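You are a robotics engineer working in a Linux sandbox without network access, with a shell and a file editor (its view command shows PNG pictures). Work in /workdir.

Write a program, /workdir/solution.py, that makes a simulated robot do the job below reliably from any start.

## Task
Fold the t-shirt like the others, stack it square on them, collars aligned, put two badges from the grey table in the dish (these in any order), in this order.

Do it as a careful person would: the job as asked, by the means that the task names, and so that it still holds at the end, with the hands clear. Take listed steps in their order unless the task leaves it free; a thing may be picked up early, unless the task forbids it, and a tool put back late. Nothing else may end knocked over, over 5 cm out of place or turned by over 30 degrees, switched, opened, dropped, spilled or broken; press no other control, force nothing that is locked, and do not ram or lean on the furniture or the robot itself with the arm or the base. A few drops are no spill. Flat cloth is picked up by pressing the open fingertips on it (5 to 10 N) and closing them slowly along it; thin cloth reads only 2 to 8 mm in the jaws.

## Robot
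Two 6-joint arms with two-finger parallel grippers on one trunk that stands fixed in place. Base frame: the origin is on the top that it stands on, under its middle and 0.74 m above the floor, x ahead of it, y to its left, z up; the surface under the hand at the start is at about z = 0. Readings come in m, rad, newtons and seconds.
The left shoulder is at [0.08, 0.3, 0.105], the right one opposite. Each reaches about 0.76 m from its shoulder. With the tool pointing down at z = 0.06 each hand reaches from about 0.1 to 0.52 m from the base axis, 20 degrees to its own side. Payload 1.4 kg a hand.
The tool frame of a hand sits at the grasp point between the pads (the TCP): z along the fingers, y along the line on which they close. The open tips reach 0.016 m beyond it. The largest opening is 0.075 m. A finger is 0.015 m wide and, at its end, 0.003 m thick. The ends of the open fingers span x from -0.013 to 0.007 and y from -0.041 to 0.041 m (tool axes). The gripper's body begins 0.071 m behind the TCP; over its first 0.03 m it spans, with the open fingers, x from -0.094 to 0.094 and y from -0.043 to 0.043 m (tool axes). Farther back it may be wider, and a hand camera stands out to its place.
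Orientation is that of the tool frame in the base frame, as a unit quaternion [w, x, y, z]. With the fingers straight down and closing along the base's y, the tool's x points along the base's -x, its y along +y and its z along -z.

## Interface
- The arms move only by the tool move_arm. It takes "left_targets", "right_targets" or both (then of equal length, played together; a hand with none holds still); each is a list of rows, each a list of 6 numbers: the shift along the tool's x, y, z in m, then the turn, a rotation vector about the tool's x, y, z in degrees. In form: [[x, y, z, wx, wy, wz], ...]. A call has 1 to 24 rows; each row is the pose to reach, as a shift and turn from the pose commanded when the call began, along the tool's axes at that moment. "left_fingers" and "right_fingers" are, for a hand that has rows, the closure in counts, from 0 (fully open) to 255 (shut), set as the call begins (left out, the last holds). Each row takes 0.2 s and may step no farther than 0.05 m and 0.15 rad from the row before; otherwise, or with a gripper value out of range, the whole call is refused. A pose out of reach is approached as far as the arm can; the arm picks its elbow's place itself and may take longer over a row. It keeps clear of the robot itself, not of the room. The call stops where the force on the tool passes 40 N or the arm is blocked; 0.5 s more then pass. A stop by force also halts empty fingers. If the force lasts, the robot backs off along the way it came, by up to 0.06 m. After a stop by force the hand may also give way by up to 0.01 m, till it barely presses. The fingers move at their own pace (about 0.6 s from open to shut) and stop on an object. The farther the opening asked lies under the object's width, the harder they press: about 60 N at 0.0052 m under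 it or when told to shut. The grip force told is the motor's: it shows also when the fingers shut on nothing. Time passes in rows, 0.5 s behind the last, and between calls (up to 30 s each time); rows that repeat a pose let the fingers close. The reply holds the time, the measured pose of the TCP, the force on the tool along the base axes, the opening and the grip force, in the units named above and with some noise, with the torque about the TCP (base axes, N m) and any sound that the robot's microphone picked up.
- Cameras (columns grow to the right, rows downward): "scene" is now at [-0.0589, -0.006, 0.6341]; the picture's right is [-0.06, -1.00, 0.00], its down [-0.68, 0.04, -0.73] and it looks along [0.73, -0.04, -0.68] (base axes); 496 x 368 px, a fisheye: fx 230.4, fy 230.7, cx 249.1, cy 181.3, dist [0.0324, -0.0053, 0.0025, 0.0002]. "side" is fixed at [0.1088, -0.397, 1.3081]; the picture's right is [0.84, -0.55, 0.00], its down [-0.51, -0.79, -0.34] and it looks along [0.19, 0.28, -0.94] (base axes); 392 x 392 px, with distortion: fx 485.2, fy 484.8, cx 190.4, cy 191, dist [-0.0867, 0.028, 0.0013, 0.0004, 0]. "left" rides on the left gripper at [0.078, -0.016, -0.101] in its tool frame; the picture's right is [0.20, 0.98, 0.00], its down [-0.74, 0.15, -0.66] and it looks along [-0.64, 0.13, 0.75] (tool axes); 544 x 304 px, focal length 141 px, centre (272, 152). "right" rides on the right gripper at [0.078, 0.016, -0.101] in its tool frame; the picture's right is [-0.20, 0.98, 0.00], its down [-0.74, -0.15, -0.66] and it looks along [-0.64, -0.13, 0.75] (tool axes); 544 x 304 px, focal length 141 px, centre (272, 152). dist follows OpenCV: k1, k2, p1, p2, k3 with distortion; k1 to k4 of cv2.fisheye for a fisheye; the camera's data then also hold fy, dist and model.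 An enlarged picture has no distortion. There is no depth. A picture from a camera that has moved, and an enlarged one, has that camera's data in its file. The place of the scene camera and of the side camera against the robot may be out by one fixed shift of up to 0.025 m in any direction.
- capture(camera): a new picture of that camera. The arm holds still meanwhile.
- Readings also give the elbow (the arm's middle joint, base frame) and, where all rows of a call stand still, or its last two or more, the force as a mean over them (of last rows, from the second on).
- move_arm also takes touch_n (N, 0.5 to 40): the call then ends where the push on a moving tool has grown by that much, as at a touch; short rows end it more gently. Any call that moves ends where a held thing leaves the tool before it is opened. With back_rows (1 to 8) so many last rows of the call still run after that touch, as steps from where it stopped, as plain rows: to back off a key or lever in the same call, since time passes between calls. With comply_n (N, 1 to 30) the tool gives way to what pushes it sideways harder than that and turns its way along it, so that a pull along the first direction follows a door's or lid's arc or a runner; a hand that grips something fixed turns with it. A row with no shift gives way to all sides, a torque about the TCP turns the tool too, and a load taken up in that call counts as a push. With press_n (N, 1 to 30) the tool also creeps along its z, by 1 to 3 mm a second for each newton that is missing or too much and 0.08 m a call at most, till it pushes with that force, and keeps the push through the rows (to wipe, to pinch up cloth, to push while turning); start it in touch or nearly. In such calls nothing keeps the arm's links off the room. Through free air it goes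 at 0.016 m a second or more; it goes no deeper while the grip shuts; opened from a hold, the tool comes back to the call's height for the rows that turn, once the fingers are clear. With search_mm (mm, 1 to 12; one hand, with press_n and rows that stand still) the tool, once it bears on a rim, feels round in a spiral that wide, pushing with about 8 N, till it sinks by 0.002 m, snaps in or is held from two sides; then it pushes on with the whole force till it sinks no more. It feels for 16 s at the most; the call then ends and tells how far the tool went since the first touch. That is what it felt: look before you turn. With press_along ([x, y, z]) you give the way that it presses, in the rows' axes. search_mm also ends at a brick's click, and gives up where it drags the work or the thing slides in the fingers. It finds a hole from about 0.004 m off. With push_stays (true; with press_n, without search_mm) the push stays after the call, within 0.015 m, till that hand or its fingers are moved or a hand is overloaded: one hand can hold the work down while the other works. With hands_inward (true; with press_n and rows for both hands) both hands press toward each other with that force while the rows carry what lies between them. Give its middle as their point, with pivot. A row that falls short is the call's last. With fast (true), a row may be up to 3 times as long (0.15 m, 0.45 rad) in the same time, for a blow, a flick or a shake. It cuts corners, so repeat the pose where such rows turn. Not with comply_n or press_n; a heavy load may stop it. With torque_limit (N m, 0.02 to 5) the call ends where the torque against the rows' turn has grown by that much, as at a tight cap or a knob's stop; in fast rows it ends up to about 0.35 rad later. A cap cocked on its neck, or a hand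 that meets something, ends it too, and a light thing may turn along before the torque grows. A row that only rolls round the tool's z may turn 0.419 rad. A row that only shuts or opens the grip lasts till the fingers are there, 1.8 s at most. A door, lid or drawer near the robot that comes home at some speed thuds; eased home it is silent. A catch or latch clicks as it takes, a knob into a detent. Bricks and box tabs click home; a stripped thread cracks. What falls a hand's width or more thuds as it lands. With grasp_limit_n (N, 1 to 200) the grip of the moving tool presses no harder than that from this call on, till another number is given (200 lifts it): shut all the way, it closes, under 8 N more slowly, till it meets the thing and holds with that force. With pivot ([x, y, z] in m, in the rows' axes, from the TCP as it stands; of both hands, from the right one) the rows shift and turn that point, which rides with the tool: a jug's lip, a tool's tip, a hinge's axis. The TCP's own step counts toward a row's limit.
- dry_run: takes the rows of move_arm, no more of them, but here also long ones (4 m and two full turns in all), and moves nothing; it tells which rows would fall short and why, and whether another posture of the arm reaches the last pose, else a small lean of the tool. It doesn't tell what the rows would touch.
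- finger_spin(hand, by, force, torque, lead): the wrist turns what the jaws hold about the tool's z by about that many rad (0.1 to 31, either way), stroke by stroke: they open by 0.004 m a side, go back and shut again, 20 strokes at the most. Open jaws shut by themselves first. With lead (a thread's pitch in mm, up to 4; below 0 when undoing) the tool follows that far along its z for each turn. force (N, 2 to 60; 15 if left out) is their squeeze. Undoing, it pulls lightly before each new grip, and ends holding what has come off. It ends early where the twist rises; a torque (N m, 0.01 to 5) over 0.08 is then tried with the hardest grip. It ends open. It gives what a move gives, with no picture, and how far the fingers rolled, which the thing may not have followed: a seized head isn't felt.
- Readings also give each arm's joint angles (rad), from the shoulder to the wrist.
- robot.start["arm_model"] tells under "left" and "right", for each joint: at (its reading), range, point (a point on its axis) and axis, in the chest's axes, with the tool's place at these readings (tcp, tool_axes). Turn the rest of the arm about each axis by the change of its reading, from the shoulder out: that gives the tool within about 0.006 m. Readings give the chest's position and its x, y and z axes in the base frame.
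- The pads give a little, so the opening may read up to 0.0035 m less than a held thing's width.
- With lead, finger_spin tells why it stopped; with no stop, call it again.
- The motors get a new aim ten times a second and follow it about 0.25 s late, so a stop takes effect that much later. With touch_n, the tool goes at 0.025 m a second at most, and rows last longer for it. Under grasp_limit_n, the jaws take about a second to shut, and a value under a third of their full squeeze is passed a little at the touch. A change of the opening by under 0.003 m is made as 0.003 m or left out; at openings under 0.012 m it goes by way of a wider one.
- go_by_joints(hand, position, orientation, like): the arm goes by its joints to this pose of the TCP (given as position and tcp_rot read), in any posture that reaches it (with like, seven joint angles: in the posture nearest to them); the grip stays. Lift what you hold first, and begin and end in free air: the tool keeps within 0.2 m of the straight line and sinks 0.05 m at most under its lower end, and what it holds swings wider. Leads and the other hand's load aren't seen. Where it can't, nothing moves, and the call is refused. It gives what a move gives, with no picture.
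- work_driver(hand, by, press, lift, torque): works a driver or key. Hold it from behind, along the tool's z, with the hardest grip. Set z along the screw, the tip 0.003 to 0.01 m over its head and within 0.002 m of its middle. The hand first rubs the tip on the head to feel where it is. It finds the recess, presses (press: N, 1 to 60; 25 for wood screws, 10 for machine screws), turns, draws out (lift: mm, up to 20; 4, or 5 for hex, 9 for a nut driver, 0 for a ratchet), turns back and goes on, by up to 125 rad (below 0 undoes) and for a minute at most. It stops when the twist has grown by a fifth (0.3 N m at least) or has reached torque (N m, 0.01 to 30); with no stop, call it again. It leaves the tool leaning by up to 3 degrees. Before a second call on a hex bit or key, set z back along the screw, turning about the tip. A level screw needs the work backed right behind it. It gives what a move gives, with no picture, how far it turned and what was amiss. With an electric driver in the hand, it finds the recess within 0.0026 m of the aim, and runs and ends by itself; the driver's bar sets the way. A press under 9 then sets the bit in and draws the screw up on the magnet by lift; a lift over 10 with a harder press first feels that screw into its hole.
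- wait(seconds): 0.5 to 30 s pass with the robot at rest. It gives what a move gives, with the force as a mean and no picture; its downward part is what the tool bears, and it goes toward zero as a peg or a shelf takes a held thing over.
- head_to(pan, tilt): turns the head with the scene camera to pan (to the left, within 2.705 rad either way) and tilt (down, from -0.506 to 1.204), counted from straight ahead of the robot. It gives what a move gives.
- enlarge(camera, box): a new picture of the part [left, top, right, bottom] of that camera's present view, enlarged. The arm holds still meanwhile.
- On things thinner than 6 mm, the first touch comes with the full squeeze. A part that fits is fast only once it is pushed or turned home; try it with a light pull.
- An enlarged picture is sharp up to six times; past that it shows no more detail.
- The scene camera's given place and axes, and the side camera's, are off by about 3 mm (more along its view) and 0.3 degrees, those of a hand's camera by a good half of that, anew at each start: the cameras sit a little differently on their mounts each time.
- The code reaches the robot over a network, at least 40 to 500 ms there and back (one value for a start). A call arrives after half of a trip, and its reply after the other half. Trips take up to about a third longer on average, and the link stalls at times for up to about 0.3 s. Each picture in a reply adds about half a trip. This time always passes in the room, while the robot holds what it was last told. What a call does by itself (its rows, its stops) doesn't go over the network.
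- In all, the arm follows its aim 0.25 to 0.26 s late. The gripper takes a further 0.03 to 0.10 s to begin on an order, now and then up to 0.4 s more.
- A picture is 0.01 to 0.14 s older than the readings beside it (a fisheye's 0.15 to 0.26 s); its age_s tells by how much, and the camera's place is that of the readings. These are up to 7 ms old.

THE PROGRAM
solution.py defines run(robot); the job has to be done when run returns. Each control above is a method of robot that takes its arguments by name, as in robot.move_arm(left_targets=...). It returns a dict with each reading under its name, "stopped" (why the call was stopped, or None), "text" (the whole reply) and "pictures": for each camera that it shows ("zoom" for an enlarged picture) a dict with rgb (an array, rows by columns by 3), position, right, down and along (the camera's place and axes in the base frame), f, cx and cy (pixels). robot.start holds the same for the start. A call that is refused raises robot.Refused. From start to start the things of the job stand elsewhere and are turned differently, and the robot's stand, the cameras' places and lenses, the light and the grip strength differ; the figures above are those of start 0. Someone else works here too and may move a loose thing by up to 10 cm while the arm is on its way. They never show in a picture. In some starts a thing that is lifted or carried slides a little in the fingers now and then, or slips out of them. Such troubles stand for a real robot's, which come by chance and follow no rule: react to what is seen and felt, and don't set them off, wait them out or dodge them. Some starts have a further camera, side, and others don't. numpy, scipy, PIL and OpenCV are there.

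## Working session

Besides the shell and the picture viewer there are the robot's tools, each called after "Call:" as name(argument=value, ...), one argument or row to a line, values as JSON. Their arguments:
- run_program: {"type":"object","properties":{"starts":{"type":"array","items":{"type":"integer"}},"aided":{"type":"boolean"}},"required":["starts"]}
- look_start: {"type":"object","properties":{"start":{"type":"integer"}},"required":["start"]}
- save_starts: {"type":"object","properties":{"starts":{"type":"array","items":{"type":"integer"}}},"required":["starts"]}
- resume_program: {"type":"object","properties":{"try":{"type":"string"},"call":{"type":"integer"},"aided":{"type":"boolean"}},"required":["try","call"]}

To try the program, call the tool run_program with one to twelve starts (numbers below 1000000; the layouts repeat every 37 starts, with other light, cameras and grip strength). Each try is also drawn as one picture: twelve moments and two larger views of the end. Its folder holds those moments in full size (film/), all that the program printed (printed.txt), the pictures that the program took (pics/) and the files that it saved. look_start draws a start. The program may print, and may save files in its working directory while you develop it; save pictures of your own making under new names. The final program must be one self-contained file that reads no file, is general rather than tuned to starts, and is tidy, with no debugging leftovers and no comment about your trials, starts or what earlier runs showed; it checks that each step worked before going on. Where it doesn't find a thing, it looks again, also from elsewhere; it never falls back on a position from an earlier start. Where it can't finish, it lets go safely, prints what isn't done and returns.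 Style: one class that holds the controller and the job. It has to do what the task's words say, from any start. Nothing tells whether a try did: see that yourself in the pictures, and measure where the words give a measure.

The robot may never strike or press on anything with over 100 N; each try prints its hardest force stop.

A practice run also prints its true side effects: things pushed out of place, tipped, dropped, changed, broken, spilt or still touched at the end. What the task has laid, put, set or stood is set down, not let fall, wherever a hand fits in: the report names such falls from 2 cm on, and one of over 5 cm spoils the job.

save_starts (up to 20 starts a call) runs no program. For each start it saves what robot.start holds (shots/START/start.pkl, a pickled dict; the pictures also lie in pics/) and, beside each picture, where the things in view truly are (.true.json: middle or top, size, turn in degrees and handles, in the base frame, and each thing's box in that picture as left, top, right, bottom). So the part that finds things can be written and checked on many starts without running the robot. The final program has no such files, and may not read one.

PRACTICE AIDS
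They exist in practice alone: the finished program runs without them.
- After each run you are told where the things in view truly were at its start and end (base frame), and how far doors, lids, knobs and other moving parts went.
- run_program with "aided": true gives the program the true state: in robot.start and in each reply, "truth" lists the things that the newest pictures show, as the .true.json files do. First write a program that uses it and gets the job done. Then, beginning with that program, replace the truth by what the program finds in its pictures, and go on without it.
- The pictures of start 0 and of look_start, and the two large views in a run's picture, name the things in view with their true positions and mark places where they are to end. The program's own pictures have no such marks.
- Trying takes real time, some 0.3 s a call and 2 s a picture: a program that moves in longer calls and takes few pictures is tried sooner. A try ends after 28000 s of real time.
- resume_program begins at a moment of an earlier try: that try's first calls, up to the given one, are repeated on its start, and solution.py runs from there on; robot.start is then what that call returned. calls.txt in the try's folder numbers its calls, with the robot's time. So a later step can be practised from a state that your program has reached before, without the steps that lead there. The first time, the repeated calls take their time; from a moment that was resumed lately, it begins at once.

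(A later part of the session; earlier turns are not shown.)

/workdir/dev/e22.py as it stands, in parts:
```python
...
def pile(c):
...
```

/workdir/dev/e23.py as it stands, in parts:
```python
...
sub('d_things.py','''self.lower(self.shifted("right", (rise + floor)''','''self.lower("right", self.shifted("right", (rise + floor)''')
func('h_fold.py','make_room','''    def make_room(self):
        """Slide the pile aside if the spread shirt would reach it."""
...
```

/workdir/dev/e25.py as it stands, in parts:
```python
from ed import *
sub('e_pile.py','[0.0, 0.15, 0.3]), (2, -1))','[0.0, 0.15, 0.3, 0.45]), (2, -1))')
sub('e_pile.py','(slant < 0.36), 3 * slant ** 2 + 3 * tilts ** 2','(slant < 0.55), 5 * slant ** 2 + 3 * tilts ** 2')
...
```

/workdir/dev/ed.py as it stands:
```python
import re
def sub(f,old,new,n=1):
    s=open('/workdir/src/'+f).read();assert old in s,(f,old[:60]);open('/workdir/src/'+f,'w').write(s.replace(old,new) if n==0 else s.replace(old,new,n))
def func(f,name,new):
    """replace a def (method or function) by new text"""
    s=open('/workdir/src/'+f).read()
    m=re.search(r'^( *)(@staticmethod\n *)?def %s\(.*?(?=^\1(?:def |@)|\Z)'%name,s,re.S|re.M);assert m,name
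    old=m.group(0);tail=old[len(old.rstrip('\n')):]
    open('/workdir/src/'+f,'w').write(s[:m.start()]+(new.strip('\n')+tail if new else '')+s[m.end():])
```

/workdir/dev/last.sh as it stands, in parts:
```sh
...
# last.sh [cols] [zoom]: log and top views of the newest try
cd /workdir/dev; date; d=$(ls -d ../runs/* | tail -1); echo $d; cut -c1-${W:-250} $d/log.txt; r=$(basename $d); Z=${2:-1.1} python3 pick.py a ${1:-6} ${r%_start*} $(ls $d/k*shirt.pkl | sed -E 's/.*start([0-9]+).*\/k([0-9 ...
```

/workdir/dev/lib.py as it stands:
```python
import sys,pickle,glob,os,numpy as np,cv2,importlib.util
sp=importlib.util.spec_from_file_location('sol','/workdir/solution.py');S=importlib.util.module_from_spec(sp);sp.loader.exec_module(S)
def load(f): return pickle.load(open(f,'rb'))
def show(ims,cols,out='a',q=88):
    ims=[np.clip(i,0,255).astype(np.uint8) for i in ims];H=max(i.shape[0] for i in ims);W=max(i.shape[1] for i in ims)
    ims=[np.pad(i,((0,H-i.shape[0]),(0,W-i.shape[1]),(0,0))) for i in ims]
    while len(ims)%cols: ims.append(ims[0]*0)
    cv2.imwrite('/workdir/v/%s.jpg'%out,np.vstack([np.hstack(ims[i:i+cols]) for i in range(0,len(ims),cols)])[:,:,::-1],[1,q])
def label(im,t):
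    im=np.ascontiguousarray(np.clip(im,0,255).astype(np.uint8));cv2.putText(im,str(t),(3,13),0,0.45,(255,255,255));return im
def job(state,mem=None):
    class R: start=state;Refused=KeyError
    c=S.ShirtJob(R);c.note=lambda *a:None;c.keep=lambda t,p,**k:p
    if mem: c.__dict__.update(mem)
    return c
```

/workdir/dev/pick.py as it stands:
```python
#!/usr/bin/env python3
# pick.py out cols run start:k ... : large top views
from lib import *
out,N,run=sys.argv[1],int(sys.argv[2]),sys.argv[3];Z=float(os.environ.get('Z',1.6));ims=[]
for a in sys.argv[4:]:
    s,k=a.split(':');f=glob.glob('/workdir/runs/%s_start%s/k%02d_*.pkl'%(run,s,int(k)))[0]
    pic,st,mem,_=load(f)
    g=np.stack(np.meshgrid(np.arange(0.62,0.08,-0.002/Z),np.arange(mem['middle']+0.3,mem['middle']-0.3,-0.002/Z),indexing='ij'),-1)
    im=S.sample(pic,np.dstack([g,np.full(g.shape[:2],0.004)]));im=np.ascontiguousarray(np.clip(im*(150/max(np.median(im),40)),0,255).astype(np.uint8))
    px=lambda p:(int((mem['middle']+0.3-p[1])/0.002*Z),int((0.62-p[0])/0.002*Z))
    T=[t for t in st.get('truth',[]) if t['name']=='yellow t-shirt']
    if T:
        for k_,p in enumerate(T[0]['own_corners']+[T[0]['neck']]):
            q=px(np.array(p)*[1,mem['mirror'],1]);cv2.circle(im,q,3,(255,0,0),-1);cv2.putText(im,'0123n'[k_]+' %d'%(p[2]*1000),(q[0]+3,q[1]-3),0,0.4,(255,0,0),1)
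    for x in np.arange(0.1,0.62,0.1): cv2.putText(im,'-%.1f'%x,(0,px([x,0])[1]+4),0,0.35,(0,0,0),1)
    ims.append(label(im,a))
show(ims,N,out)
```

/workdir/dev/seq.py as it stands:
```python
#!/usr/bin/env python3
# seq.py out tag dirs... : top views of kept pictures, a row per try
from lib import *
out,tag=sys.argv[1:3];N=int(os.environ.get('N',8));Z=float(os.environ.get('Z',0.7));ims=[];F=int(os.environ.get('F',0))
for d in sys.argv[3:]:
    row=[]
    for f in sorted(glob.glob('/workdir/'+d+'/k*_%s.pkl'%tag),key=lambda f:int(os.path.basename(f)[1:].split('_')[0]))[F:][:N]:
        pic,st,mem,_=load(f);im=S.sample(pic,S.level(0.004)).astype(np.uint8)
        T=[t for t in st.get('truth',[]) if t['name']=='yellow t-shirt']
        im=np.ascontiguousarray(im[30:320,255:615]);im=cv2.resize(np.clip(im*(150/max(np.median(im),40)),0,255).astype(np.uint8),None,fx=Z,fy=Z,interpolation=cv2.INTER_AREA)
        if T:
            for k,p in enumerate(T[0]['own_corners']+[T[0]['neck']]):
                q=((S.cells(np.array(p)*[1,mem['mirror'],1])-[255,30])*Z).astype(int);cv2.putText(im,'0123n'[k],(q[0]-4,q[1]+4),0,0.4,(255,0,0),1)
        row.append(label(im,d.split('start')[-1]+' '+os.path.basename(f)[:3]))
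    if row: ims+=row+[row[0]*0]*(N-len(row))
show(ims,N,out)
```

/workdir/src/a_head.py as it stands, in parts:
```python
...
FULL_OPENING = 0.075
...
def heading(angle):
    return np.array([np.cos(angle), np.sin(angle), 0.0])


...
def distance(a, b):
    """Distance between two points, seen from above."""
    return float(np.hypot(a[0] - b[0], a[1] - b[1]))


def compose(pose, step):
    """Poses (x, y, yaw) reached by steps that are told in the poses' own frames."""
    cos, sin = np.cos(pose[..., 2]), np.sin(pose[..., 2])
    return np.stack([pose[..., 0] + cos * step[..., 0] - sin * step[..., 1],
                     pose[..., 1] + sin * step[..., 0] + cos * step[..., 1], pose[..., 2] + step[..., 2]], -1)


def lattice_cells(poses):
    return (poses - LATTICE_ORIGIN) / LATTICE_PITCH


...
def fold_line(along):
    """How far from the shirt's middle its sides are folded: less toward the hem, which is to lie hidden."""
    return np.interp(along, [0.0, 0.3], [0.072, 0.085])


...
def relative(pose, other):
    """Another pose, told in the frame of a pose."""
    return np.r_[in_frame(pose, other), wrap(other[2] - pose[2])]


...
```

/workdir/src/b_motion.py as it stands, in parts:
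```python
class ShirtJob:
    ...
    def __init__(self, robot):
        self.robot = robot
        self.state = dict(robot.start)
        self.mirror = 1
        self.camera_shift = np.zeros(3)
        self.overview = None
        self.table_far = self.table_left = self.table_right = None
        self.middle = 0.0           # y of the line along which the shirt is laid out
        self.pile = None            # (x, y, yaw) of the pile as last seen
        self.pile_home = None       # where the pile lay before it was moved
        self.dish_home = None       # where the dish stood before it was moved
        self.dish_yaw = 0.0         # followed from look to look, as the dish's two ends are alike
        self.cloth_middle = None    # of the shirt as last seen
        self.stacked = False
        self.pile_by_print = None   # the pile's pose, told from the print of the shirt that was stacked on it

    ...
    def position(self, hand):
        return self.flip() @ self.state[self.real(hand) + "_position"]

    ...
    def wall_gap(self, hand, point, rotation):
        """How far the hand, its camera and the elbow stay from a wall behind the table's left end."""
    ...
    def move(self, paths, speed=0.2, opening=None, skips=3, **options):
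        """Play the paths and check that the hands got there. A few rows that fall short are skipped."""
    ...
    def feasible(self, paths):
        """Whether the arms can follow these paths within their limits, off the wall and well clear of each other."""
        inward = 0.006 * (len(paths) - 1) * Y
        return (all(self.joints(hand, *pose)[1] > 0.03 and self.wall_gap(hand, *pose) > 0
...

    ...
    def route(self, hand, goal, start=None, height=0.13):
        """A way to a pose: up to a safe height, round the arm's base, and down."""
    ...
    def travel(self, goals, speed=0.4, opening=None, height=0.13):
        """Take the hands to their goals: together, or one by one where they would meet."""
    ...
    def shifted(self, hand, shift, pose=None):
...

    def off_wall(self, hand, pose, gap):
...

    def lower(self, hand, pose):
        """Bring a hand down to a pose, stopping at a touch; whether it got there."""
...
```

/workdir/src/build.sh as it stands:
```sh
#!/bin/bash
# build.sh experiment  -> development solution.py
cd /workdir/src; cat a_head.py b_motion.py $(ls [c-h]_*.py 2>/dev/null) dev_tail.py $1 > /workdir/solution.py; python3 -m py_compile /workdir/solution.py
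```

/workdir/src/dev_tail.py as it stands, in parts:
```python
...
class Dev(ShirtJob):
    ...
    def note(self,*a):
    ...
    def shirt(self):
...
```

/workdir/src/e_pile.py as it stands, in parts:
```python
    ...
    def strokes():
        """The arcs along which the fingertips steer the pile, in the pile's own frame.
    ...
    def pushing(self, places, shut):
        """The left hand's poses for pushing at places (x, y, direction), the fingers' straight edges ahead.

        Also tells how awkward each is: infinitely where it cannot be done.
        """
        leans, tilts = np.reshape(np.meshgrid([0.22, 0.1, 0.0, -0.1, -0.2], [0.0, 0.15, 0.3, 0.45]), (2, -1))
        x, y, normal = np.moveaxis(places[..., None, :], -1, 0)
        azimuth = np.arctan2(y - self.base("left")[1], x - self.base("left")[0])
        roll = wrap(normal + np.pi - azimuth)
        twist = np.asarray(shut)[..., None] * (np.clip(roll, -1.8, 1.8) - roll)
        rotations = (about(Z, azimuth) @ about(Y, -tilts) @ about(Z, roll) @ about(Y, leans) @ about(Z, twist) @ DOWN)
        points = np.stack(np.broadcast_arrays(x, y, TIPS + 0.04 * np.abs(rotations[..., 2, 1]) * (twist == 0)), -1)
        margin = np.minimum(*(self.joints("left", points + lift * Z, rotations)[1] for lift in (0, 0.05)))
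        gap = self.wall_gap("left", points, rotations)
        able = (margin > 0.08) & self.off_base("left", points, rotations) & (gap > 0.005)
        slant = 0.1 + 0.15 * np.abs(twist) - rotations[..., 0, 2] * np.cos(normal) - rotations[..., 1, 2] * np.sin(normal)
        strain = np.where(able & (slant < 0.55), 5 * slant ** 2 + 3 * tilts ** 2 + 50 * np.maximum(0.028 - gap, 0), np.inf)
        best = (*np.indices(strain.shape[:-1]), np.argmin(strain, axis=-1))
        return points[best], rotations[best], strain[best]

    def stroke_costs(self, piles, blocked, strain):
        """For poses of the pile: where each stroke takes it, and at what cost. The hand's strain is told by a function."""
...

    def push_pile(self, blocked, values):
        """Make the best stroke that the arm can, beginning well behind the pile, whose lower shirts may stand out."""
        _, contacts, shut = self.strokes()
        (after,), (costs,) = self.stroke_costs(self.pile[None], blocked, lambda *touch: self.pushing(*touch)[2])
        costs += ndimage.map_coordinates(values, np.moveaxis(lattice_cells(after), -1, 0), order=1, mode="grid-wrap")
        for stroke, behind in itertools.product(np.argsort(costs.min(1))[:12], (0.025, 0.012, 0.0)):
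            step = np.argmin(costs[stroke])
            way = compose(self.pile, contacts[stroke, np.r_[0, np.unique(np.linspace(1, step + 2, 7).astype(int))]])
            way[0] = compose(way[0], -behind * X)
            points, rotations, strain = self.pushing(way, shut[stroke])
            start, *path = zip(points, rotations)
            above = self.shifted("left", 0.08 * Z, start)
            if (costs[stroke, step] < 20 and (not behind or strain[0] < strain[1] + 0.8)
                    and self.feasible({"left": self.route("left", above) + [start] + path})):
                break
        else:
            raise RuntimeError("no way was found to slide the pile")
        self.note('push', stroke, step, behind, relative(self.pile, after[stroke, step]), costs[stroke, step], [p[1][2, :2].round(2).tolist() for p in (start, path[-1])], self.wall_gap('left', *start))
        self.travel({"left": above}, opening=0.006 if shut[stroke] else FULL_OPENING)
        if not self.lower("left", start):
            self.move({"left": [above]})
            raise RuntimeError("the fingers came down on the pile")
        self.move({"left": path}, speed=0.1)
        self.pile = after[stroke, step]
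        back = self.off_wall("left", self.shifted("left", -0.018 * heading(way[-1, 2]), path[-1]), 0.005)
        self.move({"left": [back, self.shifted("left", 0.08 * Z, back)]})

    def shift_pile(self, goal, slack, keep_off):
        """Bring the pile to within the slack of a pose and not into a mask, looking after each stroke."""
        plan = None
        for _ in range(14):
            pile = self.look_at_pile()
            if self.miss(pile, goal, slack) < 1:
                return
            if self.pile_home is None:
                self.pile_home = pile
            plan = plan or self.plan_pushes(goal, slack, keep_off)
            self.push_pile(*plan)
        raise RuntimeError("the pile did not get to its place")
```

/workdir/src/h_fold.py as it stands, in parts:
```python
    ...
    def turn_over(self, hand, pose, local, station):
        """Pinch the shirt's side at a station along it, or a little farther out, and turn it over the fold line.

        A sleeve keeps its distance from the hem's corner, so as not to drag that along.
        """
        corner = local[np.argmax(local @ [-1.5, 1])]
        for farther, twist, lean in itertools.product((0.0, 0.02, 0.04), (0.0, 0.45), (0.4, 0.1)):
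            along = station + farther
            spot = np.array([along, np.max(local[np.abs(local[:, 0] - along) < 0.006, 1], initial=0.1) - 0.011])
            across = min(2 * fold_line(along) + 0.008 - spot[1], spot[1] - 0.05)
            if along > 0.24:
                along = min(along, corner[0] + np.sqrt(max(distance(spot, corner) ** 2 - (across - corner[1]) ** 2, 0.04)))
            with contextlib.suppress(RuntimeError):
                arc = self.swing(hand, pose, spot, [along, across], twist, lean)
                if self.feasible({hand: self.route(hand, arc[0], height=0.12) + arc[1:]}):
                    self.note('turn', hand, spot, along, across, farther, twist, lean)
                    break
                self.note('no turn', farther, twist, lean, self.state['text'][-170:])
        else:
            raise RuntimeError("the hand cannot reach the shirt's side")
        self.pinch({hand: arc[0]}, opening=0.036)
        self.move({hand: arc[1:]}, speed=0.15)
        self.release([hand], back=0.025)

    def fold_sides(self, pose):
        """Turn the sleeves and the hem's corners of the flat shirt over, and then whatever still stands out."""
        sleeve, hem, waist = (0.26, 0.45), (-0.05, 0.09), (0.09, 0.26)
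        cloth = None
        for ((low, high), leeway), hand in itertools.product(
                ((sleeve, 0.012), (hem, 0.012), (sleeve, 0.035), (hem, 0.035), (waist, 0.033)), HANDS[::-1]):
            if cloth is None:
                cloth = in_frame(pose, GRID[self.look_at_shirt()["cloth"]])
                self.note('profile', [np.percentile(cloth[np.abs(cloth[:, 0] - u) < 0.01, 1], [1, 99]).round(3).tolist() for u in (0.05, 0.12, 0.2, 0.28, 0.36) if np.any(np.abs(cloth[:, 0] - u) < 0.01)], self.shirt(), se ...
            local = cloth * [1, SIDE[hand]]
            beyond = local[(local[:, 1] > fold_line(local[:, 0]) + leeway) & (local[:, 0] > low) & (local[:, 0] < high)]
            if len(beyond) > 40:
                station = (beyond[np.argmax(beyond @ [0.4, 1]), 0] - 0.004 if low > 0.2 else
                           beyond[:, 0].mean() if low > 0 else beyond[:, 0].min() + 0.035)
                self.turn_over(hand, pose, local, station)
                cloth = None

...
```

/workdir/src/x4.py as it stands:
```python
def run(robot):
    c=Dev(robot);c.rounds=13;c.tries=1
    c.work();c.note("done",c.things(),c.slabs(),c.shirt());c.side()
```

```bash
cd /workdir; for s in 34 1 21 26; do echo "== $s"; grep -v -E "things|took|put |'shirt" runs/051_start$s/log.txt | cut -c1-230 | head -50; done
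```

```text
== 34
[    9|   15| 12] survey [-0.011, 0.0, -0.014] 0.548 0.436 -0.758 [0.268, 0.235, 6.302] 1.0
[   13|   19| 14] pile seen [0.268, 0.235, 0.019] 1.0 [(0.264, 0.237, -0.02), (0.256, 0.229, 0.02), (0.264, 0.234, 0.0)]
[   13|   21| 15] pile seen [0.268, 0.236, 0.005] 1.0 [(0.264, 0.237, -0.02), (0.256, 0.229, 0.02), (0.264, 0.234, 0.0)]
[   13|   22| 16] pile seen [0.268, 0.235, 0.014] 1.0 [(0.264, 0.237, -0.02), (0.256, 0.229, 0.02), (0.264, 0.234, 0.0)]
[   13|   28| 20] FETCH
[   13|   29| 21] pile seen [0.268, 0.236, 0.018] 1.0 [(0.264, 0.237, -0.02), (0.256, 0.229, 0.02), (0.264, 0.234, 0.0)]
[   13|   51| 22] push 44 1 0.0 [0.003, -0.04, 0.162] 14.29 [[-0.24, -0.14], [-0.1, 0.0]] 0.014
[   35|   69| 29] pile seen [0.278, 0.19, 0.222] 1.0 [(0.27, 0.188, 0.17), (0.266, 0.182, 0.21), (0.274, 0.189, 0.19)]
[   35|   71| 36] push 0 1 0.0 [0.04, 0.0, 0.0] 11.352 [[-0.2, -0.02], [0.2, 0.09]] 0.021
[   54|   94| 44] pile seen [0.33, 0.205, 0.237] 0.925 [(0.316, 0.201, 0.19), (0.319, 0.197, 0.23), (0.33, 0.205, 0.23)]
[   54|   95| 45] push 0 3 0.025 [0.08, 0.0, 0.0] 5.33 [[0.0, 0.0], [0.17, 0.14]] 0.024
[   66|  109| 50] stop l p[0.218, 0.178, 0.021] f[-2.4, 0.1, 10.8] gap0.0064
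[   66|  109| 50] FAIL shift_pile the arm stopped: stopped in row 6 (left hand): the force on the tool passed its limit at 40 N (the readings are from after the stop); the commanded pose is now the measured one
[   75|  122| 57] pile seen [0.369, 0.203, 0.526] 0.925 [(0.358, 0.205, 0.45), (0.36, 0.201, 0.49), (0.368, 0.202, 0.49)]
[   75|  134| 58] push 23 1 0.025 [0.004, 0.04, -0.216] 6.584 [[-0.04, 0.06], [0.1, 0.0]] 0.208
[   94|  152| 65] pile seen [0.358, 0.238, 0.24] 0.9 [(0.346, 0.23, 0.21), (0.347, 0.229, 0.21), (0.357, 0.237, 0.21)]
[   94|  152| 66] push 0 1 0.025 [0.04, 0.0, 0.0] 4.313 [[0.0, 0.0], [0.16, 0.15]] 0.031
[  105|  163| 70] stop l p[0.237, 0.211, 0.019] f[-3.2, -1.9, 12.7] gap0.0059
[  105|  163| 70] FAIL shift_pile the arm stopped: stopped in row 5 (left hand): the force on the tool passed its limit at 50 N (the readings are from after the stop); the commanded pose is now the measured one
[  115|  177| 77] pile seen [0.403, 0.24, 0.466] 0.8 [(0.391, 0.239, 0.45), (0.393, 0.239, 0.45), (0.402, 0.239, 0.45)]
[  115|  190| 78] push 0 1 0.025 [0.04, 0.0, 0.0] 6.261 [[0.1, 0.03], [0.19, 0.11]] 0.083
[  136|  210| 85] pile seen [0.454, 0.265, 0.474] 0.825 [(0.442, 0.265, 0.45), (0.443, 0.265, 0.45), (0.452, 0.265, 0.45)]
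[  136|  210| 86] push 35 3 0.0 [-0.078, 0.014, -0.346] 3.738 [[-0.36, -0.13], [-0.04, -0.04]] 0.049
[  149|  229| 93] pile seen [0.375, 0.24, 0.178] 1.0 [(0.372, 0.237, 0.19), (0.37, 0.235, 0.17), (0.371, 0.238, 0.16)]
[  149|  230| 94] push 0 0 0.025 [0.02, -0.0, 0.0] 3.173 [[0.08, 0.06], [0.15, 0.16]] 0.028
[  165|  250|101] pile seen [0.402, 0.247, 0.21] 0.85 [(0.387, 0.24, 0.17), (0.389, 0.239, 0.17), (0.4, 0.245, 0.17)]
[  165|  250|102] push 35 0 0.025 [-0.02, 0.001, -0.086] 2.843 [[-0.28, -0.09], [-0.1, 0.0]] 0.091
[  176|  266|109] pile seen [0.384, 0.24, 0.155] 1.0 [(0.378, 0.237, 0.16), (0.377, 0.235, 0.14), (0.381, 0.237, 0.12)]
[  176|  266|109] RETURN
[  176|  267|110] pile seen [0.384, 0.241, 0.165] 1.0 [(0.378, 0.237, 0.16), (0.377, 0.235, 0.14), (0.381, 0.237, 0.12)]
[  176|  281|111] push 27 4 0.025 [-0.1, 0.004, -0.072] 3.713 [[-0.24, -0.04], [0.1, 0.0]] 0.091
[  194|  297|118] pile seen [0.286, 0.229, 0.086] 1.0 [(0.277, 0.227, 0.07), (0.277, 0.227, 0.07), (0.282, 0.227, 0.05)]
== 1
[   12|   16| 12] survey [0.007, 0.008, -0.017] 0.548 0.834 -0.36 [0.291, 0.643, 5.819] 0.975
[   22|   26| 17] pile seen [0.291, 0.643, -0.46] 1.0 []
[   31|   36| 21] pile seen [0.291, 0.643, -0.462] 1.0 []
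[   97|  118| 61] stop r p[0.311, -0.214, 0.06] f[-0.2, 0.0, 0.0] gap0.0000
[   97|  118| 61] the arm stopped: stopped in row 7 (right hand): the held thing left the tool; the commanded pose is now the measured one
[  117|  145| 73] stop r p[0.364, -0.219, 0.059] f[0.0, 0.1, -0.4] gap0.0000
[  117|  145| 73] the arm stopped: stopped in row 6 (right hand): the held thing left the tool; the commanded pose is now the measured one
[  157|  230| 99] pinch r p[0.405, 0.133, 0.025] f[-3.9, -3.9, 3.1] gap0.0017
[  169|  347|104] FETCH
[  177|  354|109] pile seen [0.291, 0.642, -0.465] 1.0 []
[  177|  367|110] push 10 4 0.025 [0.097, 0.021, 0.432] 5.547 [[0.1, 0.0], [0.22, 0.0]] 0.038
[  197|  376|114] stop l p[0.164, 0.677, 0.027] f[-0.8, 3.1, 8.2] gap0.0750
[  197|  376|114] FAIL shift_pile the arm stopped: stopped in row 8 (left hand): the force on the tool passed its limit at 40 N (the readings are from after the stop); the commanded pose is now the measured one
[  212|  396|124] pile seen [0.31, 0.641, -0.405] 1.0 []
[  212|  407|125] push 10 3 0.025 [0.078, 0.014, 0.346] 5.92 [[0.1, 0.0], [0.1, 0.0]] 0.053
[  231|  417|129] stop l p[0.198, 0.658, 0.026] f[2.5, 2.0, 7.7] gap0.0750
[  231|  417|129] FAIL shift_pile the arm stopped: stopped in row 9 (left hand): the force on the tool passed its limit at 40 N (the readings are from after the stop); the commanded pose is now the measured one
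[  246|  432|139] pile seen [0.342, 0.642, -0.277] 0.95 []
[  246|  445|140] push 44 8 0.0 [0.063, -0.165, 0.729] 6.247 [[-0.42, -0.12], [0.1, 0.0]] 0.012
[  271|  471|145] short 3 12 17 l p[0.306, 0.622, 0.026] f[-4.0, 20.0, 25.3] gap0.0741 []
[  273|  474|146] stop l p[0.307, 0.606, 0.023] f[1.9, 4.6, 14.6] gap0.0748
[  273|  474|146] FAIL shift_pile the arm stopped: stopped in row 4 (left hand): the force on the tool passed its limit at 40 N (the readings are from after the stop); the commanded pose is now the measured one
[  279|  481|151] failed the arm stopped: stopped in row 4 (left hand): the force on the tool passed its limit at 40 N (the readings are from after the stop); the commanded pose is now the measured one
== 21
[   11|   18| 12] survey [-0.004, -0.006, -0.017] 0.652 0.358 -0.836 [0.167, -0.56, 3.483] 0.975
[   21|   30| 17] pile seen [0.167, 0.56, 2.805] 1.0 []
[   30|   40| 21] pile seen [0.167, 0.56, 2.805] 1.0 []
[  111|  207| 75] pinch r p[0.176, 0.101, 0.026] f[-0.8, 4.5, 3.9] gap0.0037
[  123|  315| 80] FETCH
[  131|  328| 85] pile seen [0.167, 0.56, 2.801] 1.0 []
[  131|  347| 86] push 35 10 0.025 [-0.188, 0.097, -0.95] 6.832 [[0.1, 0.0], [0.1, 0.0]] 0.093
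[  160|  381| 95] pile seen [0.317, 0.42, 2.263] 1.0 []
[  160|  382| 96] push 11 6 0.025 [0.132, -0.041, -0.605] 5.708 [[0.1, 0.0], [0.1, 0.0]] 0.487
[  180|  403|105] pile seen [0.257, 0.553, 1.814] 1.0 []
[  180|  404|106] push 23 3 0.025 [0.017, 0.078, -0.432] 4.827 [[-0.04, 0.06], [0.1, 0.0]] 0.212
[  200|  426|115] pile seen [0.176, 0.555, 1.302] 1.0 []
[  200|  427|116] push 43 8 0.025 [-0.046, -0.172, -0.518] 3.525 [[0.1, 0.0], [0.1, 0.0]] 0.127
[  221|  465|125] pile seen [0.313, 0.473, 0.775] 1.0 []
[  221|  466|126] push 45 8 0.025 [-0.063, -0.165, -0.729] 2.643 [[0.1, 0.0], [0.1, 0.0]] 0.113
[  238|  498|133] pile seen [0.376, 0.324, 0.061] 0.9 [(0.371, 0.315, 0.09), (0.37, 0.317, 0.07), (0.376, 0.32, 0.09)]
[  238|  498|133] RETURN
[  238|  499|134] pile seen [0.375, 0.321, 0.106] 0.975 [(0.371, 0.315, 0.09), (0.37, 0.317, 0.07), (0.376, 0.32, 0.09)]
[  238|  513|135] push 46 3 0.025 [0.017, -0.078, 0.432] 6.827 [[0.1, 0.0], [0.1, 0.0]] 0.229
[  261|  538|142] pile seen [0.407, 0.254, 0.543] 0.95 [(0.405, 0.251, 0.56), (0.404, 0.252, 0.56), (0.406, 0.251, 0.56)]
[  261|  538|143] push 32 5 0.025 [-0.117, -0.023, 0.389] 5.857 [[-0.2, 0.0], [0.1, 0.0]] 0.404
[  274|  558|150] pile seen [0.314, 0.175, 0.806] 1.0 [(0.315, 0.172, 0.84), (0.314, 0.173, 0.84), (0.312, 0.173, 0.84)]
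[  274|  560|151] push 10 15 0.025 [0.227, 0.188, 1.382] 4.977 [[0.1, 0.0], [0.1, 0.0]] 0.577
[  299|  594|161] pile seen [0.344, 0.484, 1.828] 1.0 []
[  299|  595|162] push 34 3 0.025 [-0.078, -0.014, 0.346] 3.999 [[0.1, 0.0], [0.1, 0.0]] 0.06
[  318|  615|171] pile seen [0.375, 0.42, 2.045] 1.0 []
[  318|  616|172] push 8 12 0.025 [0.23, 0.103, 0.842] 3.004 [[0.1, 0.0], [0.1, 0.0]] 0.468
[  339|  643|181] pile seen [0.172, 0.592, 2.586] 1.0 []
[  339|  644|182] push 34 0 0.025 [-0.02, -0.001, 0.086] 2.892 [[0.1, 0.0], [0.1, 0.0]] 0.071
[  358|  664|191] pile seen [0.177, 0.588, 2.598] 0.975 []
[  358|  664|192] push 34 0 0.025 [-0.02, -0.001, 0.086] 2.919 [[0.1, 0.0], [0.1, 0.0]] 0.077
[  377|  683|201] pile seen [0.182, 0.584, 2.612] 1.0 []
[  377|  684|202] push 22 0 0.025 [-0.001, 0.02, 0.108] 2.973 [[-0.2, 0.0], [0.0, 0.0]] 0.031
[  395|  704|211] pile seen [0.171, 0.569, 2.697] 1.0 []
== 26
[   10|   14| 12] survey [-0.003, 0.01, -0.015] 0.65 0.356 -0.838 [0.252, -0.576, 3.357] 0.975
[   18|   24| 17] pile seen [0.254, 0.576, 2.937] 0.975 []
[   26|   33| 21] pile seen [0.253, 0.575, 2.931] 0.975 []
[  116|  215| 86] pinch r p[0.161, 0.164, 0.024] f[-1.7, 4.7, 6.5] gap0.0032
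[  127|  296| 91] FETCH
[  134|  303| 96] pile seen [0.254, 0.576, 2.931] 0.975 []
[  134|  321| 97] push 35 14 0.025 [-0.223, 0.169, -1.296] 7.345 [[0.1, 0.0], [0.0, 0.0]] 0.108
[  162|  345|106] pile seen [0.463, 0.363, 1.688] 0.95 []
[  162|  345|107] push 11 1 0.025 [0.04, -0.003, -0.173] 6.108 [[0.1, 0.0], [0.1, 0.0]] 0.551
[  180|  360|116] pile seen [0.459, 0.408, 1.569] 0.95 []
[  180|  360|117] push 23 6 0.0 [0.05, 0.127, -0.756] 5.184 [[-0.39, 0.04], [0.1, 0.0]] 0.401
[  198|  380|126] pile seen [0.345, 0.463, 0.716] 0.9 []
[  198|  380|127] push 47 6 0.025 [-0.05, -0.127, -0.756] 2.322 [[0.1, 0.0], [0.1, 0.0]] 0.111
[  216|  402|136] pile seen [0.389, 0.332, 0.063] 0.775 [(0.38, 0.334, 0.02), (0.388, 0.338, -0.03)]
[  216|  402|136] RETURN
[  222|  409|140] pile seen [0.39, 0.332, 0.05] 0.775 [(0.38, 0.334, 0.02), (0.388, 0.338, -0.03)]
[  222|  421|141] push 46 4 0.025 [0.026, -0.095, 0.54] 7.069 [[0.1, 0.0], [0.1, 0.0]] 0.216
[  244|  442|148] pile seen [0.428, 0.242, 0.561] 0.9 [(0.422, 0.239, 0.63), (0.421, 0.24, 0.63), (0.424, 0.243, 0.59)]
[  244|  443|149] push 34 3 0.025 [-0.078, -0.014, 0.346] 5.997 [[-0.23, -0.06], [0.1, 0.0]] 0.4
[  256|  465|156] pile seen [0.369, 0.191, 0.798] 0.95 [(0.367, 0.189, 0.86), (0.366, 0.19, 0.86), (0.364, 0.192, 0.82)]
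[  256|  466|157] push 10 15 0.025 [0.227, 0.188, 1.382] 4.628 [[0.1, 0.0], [0.0, 0.0]] 0.577
[  278|  511|167] pile seen [0.423, 0.508, 1.583] 0.95 []
[  278|  511|168] push 34 3 0.025 [-0.078, -0.014, 0.346] 4.427 [[-0.12, -0.2], [0.1, 0.0]] 0.076
[  295|  531|177] pile seen [0.453, 0.431, 1.992] 1.0 []
[  295|  532|178] push 10 11 0.025 [0.199, 0.114, 1.037] 3.085 [[-0.06, 0.14], [0.0, 0.0]] 0.45
[  314|  555|187] pile seen [0.272, 0.579, 2.738] 0.975 []
[  314|  556|188] push 10 0 0.025 [0.02, 0.001, 0.086] 2.209 [[0.02, 0.12], [0.1, 0.0]] 0.256
[  331|  573|197] pile seen [0.258, 0.586, 2.754] 0.975 []
```

```bash
cd /workdir/dev; cat > /tmp/e.py <<'E'
import sys; sys.path.insert(0,'/workdir/dev')
from ed import *
sub('e_pile.py',"TIPS + 0.04 * np.abs","self.push_height + 0.04 * np.abs")
sub('e_pile.py',"np.meshgrid([0.22, 0.1, 0.0, -0.1, -0.2]","np.meshgrid([0.2, 0.06, 0.0, -0.1, -0.2]")
sub('e_pile.py',"slant = 0.1 + 0.15","slant = 0.06 + 0.15")
sub('e_pile.py',"(slant < 0.55), 5 * slant","(slant < 0.51), 6 * slant")
sub('b_motion.py',"""        self.dish_home = None  ""","""        self.push_height = 0.0285   # of the TCP when the fingertips clear the table and meet the pile's lowest shirt
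        self.dish_home = None  """)
func('e_pile.py','push_pile','''    def choose_stroke(self, blocked, values, failed):
        """The best stroke that the arm can make: its number, the pile's poses, the fingers' places and the hand's poses.

        It begins well behind the pile if there is room, as the lower shirts may stand out.
        """
        _, contacts, shut = self.strokes()
        (after,), (costs,) = self.stroke_costs(self.pile[None], blocked, lambda *touch: self.pushing(*touch)[2])
        costs += ndimage.map_coordinates(values, np.moveaxis(lattice_cells(after), -1, 0), order=1, mode="grid-wrap")
        costs[failed] += 2
        for stroke, behind in itertools.product(np.argsort(costs.min(1))[:12], (0.025, 0.012, 0.0)):
            step = np.argmin(costs[stroke])
            places = compose(self.pile, contacts[stroke, :step + 3])
            places[0] = compose(places[0], -behind * X)
            points, rotations, strain = self.pushing(places, shut[stroke])
            path = [(points[k], rotations[k]) for k in np.r_[0, np.unique(np.linspace(1, step + 2, 7).astype(int))]]
            if (costs[stroke, step] < 20 and (not behind or strain[0] < strain[1] + 0.8)
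                    and self.feasible({"left": self.route("left", self.shifted("left", 0.08 * Z, path[0])) + path})):
                self.note('push', stroke, step, behind, relative(self.pile, after[stroke, step]), costs[stroke, step], [p[1][2, :2].round(2).tolist() for p in (path[0], path[-1])], self.wall_gap('left', *path[0]))
                return stroke, [self.pile, self.pile, *after[stroke]], places, path, shut[stroke]
        raise RuntimeError("no way was found to slide the pile")

    def push_pile(self, piles, places, path, shut):
        """Make a stroke; whether the fingers got through it without catching on the table or on a shirt."""
        above = self.shifted("left", 0.08 * Z, path[0])
        self.travel({"left": above}, opening=0.006 if shut else FULL_OPENING)
        done = self.lower("left", path[0])
        if done:
            try:
                self.move({"left": path[1:]}, speed=0.1, skips=0)
            except RuntimeError:
                self.push_height += 0.002 if self.position("left")[2] < self.push_height + 0.004 else -0.002
                done = False
        reached = np.argmin([distance(place, self.position("left")) for place in places])
        self.pile = piles[reached]
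        back = self.off_wall("left", self.shifted("left", -0.018 * heading(places[reached, 2])), 0.005)
        self.move({"left": [back, self.shifted("left", 0.08 * Z, back)]})
        return done
''')
sub('e_pile.py',"""        plan = None
        for _ in range(14):""","""        plan, failed = None, []
        for _ in range(18):""")
sub('e_pile.py',"""            self.push_pile(*plan)
""","""            stroke, *way = self.choose_stroke(*plan, failed)
            failed = [] if self.push_pile(*way) else failed + [stroke]
""")
E
python3 /tmp/e.py; /workdir/src/build.sh x4.py; cd /workdir; Z=1.5 true; cd dev; N=13 Z=0.42 python3 seq.py a shirt ../runs/047_start{2,7,18,21}; Z=1.3 python3 pick.py b 4 047 3:48 3:47 3:46 3:45
```

```text
Traceback (most recent call last):
  File "/workdir/dev/seq.py", line 16, in <module>
    show(ims,N,out)
    ~~~~^^^^^^^^^^^
  File "/workdir/dev/lib.py", line 5, in show
    ims=[np.clip(i,0,255).astype(np.uint8) for i in ims];H=max(i.shape[0] for i in ims);W=max(i.shape[1] for i in ims)
                                                           ~~~^^^^^^^^^^^^^^^^^^^^^^^^^
ValueError: max() iterable argument is empty
```

View /workdir/v/a.jpg

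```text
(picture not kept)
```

View /workdir/v/b.jpg

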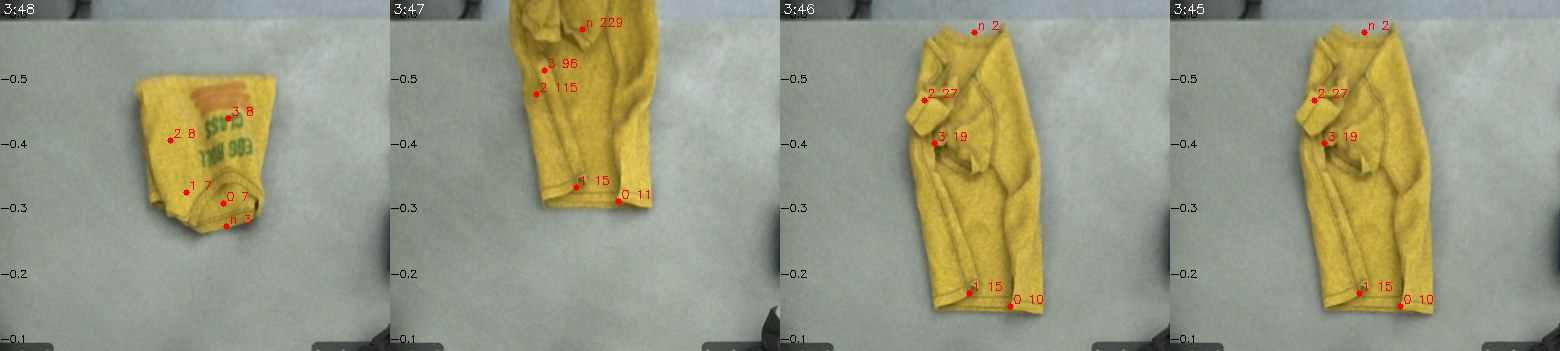

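```bash
cd /workdir/dev; Z=1.0 python3 pick.py b 5 047 3:38 3:39 3:40 3:41 3:42 3:43 3:44; grep -A22 unfolded ../runs/047_start3/log.txt | cut -c1-330; grep -B3 unfolded ../runs/047_start3/log.txt | cut -c1-200; cat seq.py
```

```text
[  363| 2091|281] unfolded 281
[  363| 2092|282] profile [[-0.141, 0.152], [-0.147, 0.148], [-0.151, 0.143], [-0.21, 0.17], [-0.167, 0.15]] [[0.15, -0.16, 0.02], [0.15, 0.11, 0.0], [0.43, 0.11, 0.0], [0.47, -0.24, 0.0], [0.57, -0.02, 0.0]] 282
[  363| 2092|283] turn right [0.304, 0.219] 0.259 -0.041 0.0 0.0 0.4
[  370| 2114|287] pinch r p[0.472, -0.237, 0.018] f[0.9, -0.1, 7.4] gap0.0032
[  379| 2167|293] profile [[-0.115, 0.152], [-0.106, 0.146], [-0.092, 0.141], [-0.078, 0.171], [-0.063, 0.15]] [[0.15, -0.12, 0.02], [0.15, 0.11, 0.0], [0.43, 0.11, 0.0], [0.4, 0.04, 0.02], [0.57, -0.02, 0.0]] 293
[  379| 2167|294] turn left [0.341, 0.152] 0.313 0.026 0.0 0.0 0.4
[  385| 2187|298] pinch l p[0.485, 0.133, 0.02] f[4.7, -2.5, 6.4] gap0.0029
[  393| 2229|304] profile [[-0.115, 0.152], [-0.107, 0.136], [-0.093, 0.115], [-0.08, 0.1], [-0.064, 0.08]] [[0.15, -0.12, 0.02], [0.15, 0.11, 0.0], [0.47, 0.06, 0.03], [0.4, 0.04, 0.02], [0.57, -0.02, 0.0]] 304
[  393| 2229|305] turn right [0.017, 0.11] 0.017 0.043 0.0 0.0 0.4
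[  399| 2252|309] pinch r p[0.179, -0.145, 0.02] f[0.0, 1.2, 5.5] gap0.0029
[  406| 2289|315] profile [[-0.087, 0.144], [-0.086, 0.13], [-0.09, 0.111], [-0.08, 0.1], [-0.064, 0.081]] [[0.15, -0.08, 0.01], [0.15, 0.1, 0.0], [0.46, 0.06, 0.03], [0.4, 0.04, 0.02], [0.57, -0.02, 0.0]] 315
[  406| 2290|316] turn left [0.033, 0.136] 0.033 0.019 0.0 0.0 0.4
[  412| 2308|320] pinch l p[0.179, 0.098, 0.02] f[-2.1, 0.9, 4.8] gap0.0022
[  419| 2338|326] profile [[-0.084, 0.082], [-0.084, 0.09], [-0.088, 0.099], [-0.078, 0.102], [-0.064, 0.08]] [[0.15, -0.07, 0.01], [0.17, -0.01, 0.02], [0.46, 0.06, 0.03], [0.4, 0.04, 0.02], [0.57, -0.02, 0.0]] 326
[  419| 2339|327] strip [0.35, -0.02, 0.0] 0.1 0.422 0.181 327
[  419| 2340|328] strip [0.35, -0.021, 0.0] 0.1 0.422 0.181 328
[  432| 2398|333] pinch l p[0.541, 0.062, 0.02] f[0.2, 2.3, 4.2] gap0.0014 r p[0.548, -0.061, 0.02] f[-4.4, -1.9, 3.3] gap0.0043
[  434| 2416|335] hem -0.053 -0.013
[  443| 2455|342] package [0.381, -0.033, -0.03] 0.225 0.193 fill 0.915 bulge 0.012 letters 0.131 -0.032 0.152 0.003 0.003 [[0.31, -0.06, 0.01], [0.32, -0.01, 0.01], [0.4, 0.02, 0.01], [0.44, -0.07, 0.01], [0.27, -0.07, 0.0]] 342
[  443| 2455|342] FAIL fold_and_stack the shirt is not folded neatly
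[  449| 2462|349] things [0.252, -0.383, 1.572] [[0.375, -0.349, 3.148], [0.476, -0.348, 0.118]] 0.0 [('d', 0.25, -0.382, 0.015, 1.54), ('b', 0.373, -0.349, 0.008, -0.03), ('b', 0.474, -0.349, 0.008, -0.03)]
[  458| 2472|356] took r p[0.302, -0.383, 0.03] f[1.5, 0.0, 1.6] gap0.0022
[  463| 2481|360] put r p[0.328, -0.215, 0.032] f[0.1, -1.0, 1.3] gap0.0022
[  358| 2074|275] laid l p[0.165, 0.117, 0.032] f[2.0, -3.7, 0.7] gap0.0032 r p[0.162, -0.163, 0.033] f[1.4, -1.5, -0.8] gap0.0018
[  363| 2091|281] flat? [0.155, -0.038, 0.058] -0.012 1.0 0.0
[  363| 2091|281] seen 0.132 0.0 0.0 0.020999999716877937
[  363| 2091|281] unfolded 281
#!/usr/bin/env python3
# seq.py out tag dirs... : top views of kept pictures, a row per try
from lib import *
out,tag=sys.argv[1:3];N=int(os.environ.get('N',8));Z=float(os.environ.get('Z',0.7));ims=[];F=int(os.environ.get('F',0))
for d in sys.argv[3:]:
    row=[]
    for f in sorted(glob.glob('/workdir/'+d+'/k*_%s.pkl'%tag),key=lambda f:int(os.path.basename(f)[1:].split('_')[0]))[F:][:N]:
        pic,st,mem,_=load(f);im=S.sample(pic,S.level(0.004)).astype(np.uint8)
        T=[t for t in st.get('truth',[]) if t['name']=='yellow t-shirt']
        im=np.ascontiguousarray(im[30:320,255:615]);im=cv2.resize(np.clip(im*(150/max(np.median(im),40)),0,255).astype(np.uint8),None,fx=Z,fy=Z,interpolation=cv2.INTER_AREA)
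        if T:
            for k,p in enumerate(T[0]['own_corners']+[T[0]['neck']]):
                q=((S.cells(np.array(p)*[1,mem['mirror'],1])-[255,30])*Z).astype(int);cv2.putText(im,'0123n'[k],(q[0]-4,q[1]+4),0,0.4,(255,0,0),1)
        row.append(label(im,d.split('start')[-1]+' '+os.path.basename(f)[:3]))
    if row: ims+=row+[row[0]*0]*(N-len(row))
show(ims,N,out)
```

View /workdir/v/b.jpg

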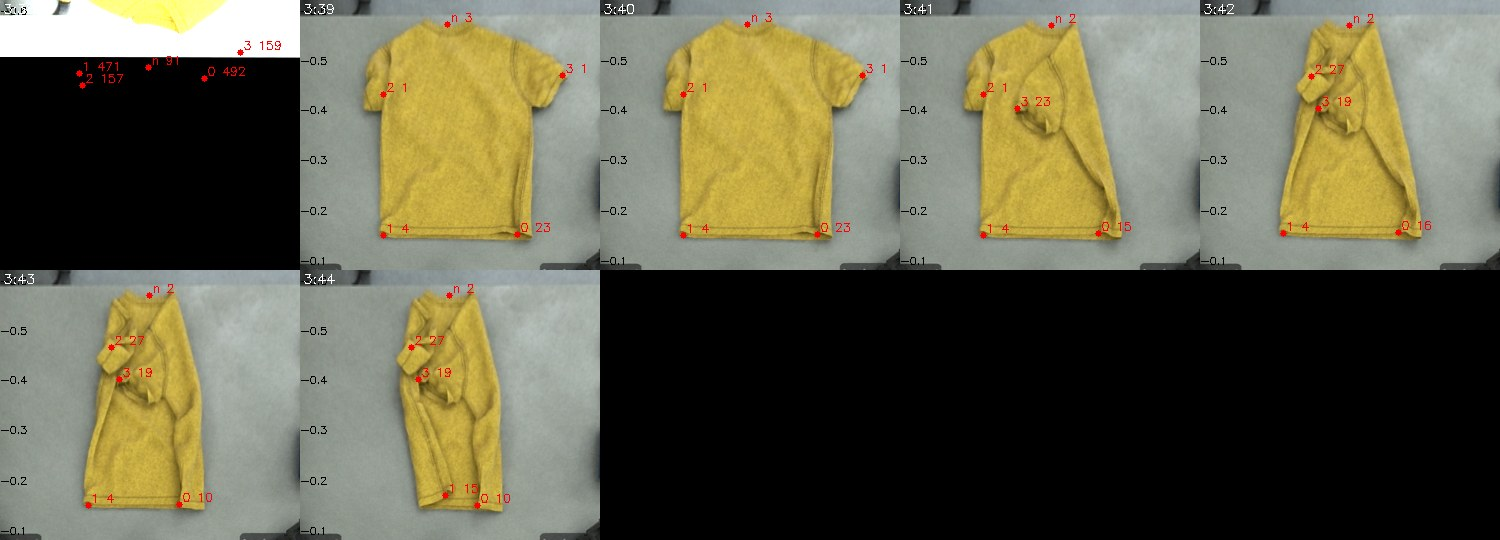

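```bash
cd /workdir/dev; cat > /tmp/e.py <<'E'
import sys; sys.path.insert(0,'/workdir/dev')
from ed import *
sub('h_fold.py',"""        A sleeve keeps its distance from the hem's corner, so as not to drag that along.
        \"\"\"
        corner = local[np.argmax(local @ [-1.5, 1])]
""","""        The hem's corner keeps its distance from the armpit, so as not to drag the sleeve along.
        \"\"\"
        armpit = local[np.argmax(local[:, 1] - (np.abs(local[:, 0] - 0.215) > 0.01))]
""")
sub('h_fold.py',"""            if along > 0.24:
                along = min(along, corner[0] + np.sqrt(max(distance(spot, corner) ** 2 - (across - corner[1]) ** 2, 0.04)))
""","""            if station < 0.09:
                along = max(along, armpit[0] - np.sqrt(max(distance(spot, armpit) ** 2 - (across - armpit[1]) ** 2, 0.012)))
""")
sub('h_fold.py',"((sleeve, 0.012), (hem, 0.012), (sleeve, 0.035), (hem, 0.035), (waist, 0.033))","((hem, 0.012), (sleeve, 0.012), (sleeve, 0.035), (hem, 0.035), (waist, 0.033))")
sub('h_fold.py',"Turn the sleeves and the hem's corners of","Turn the hem's corners and the sleeves of")
sub('a_head.py',"[0.072, 0.085]","[0.072, 0.086]")
E
python3 /tmp/e.py; /workdir/src/build.sh x4.py
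```

```text
(no output)
```

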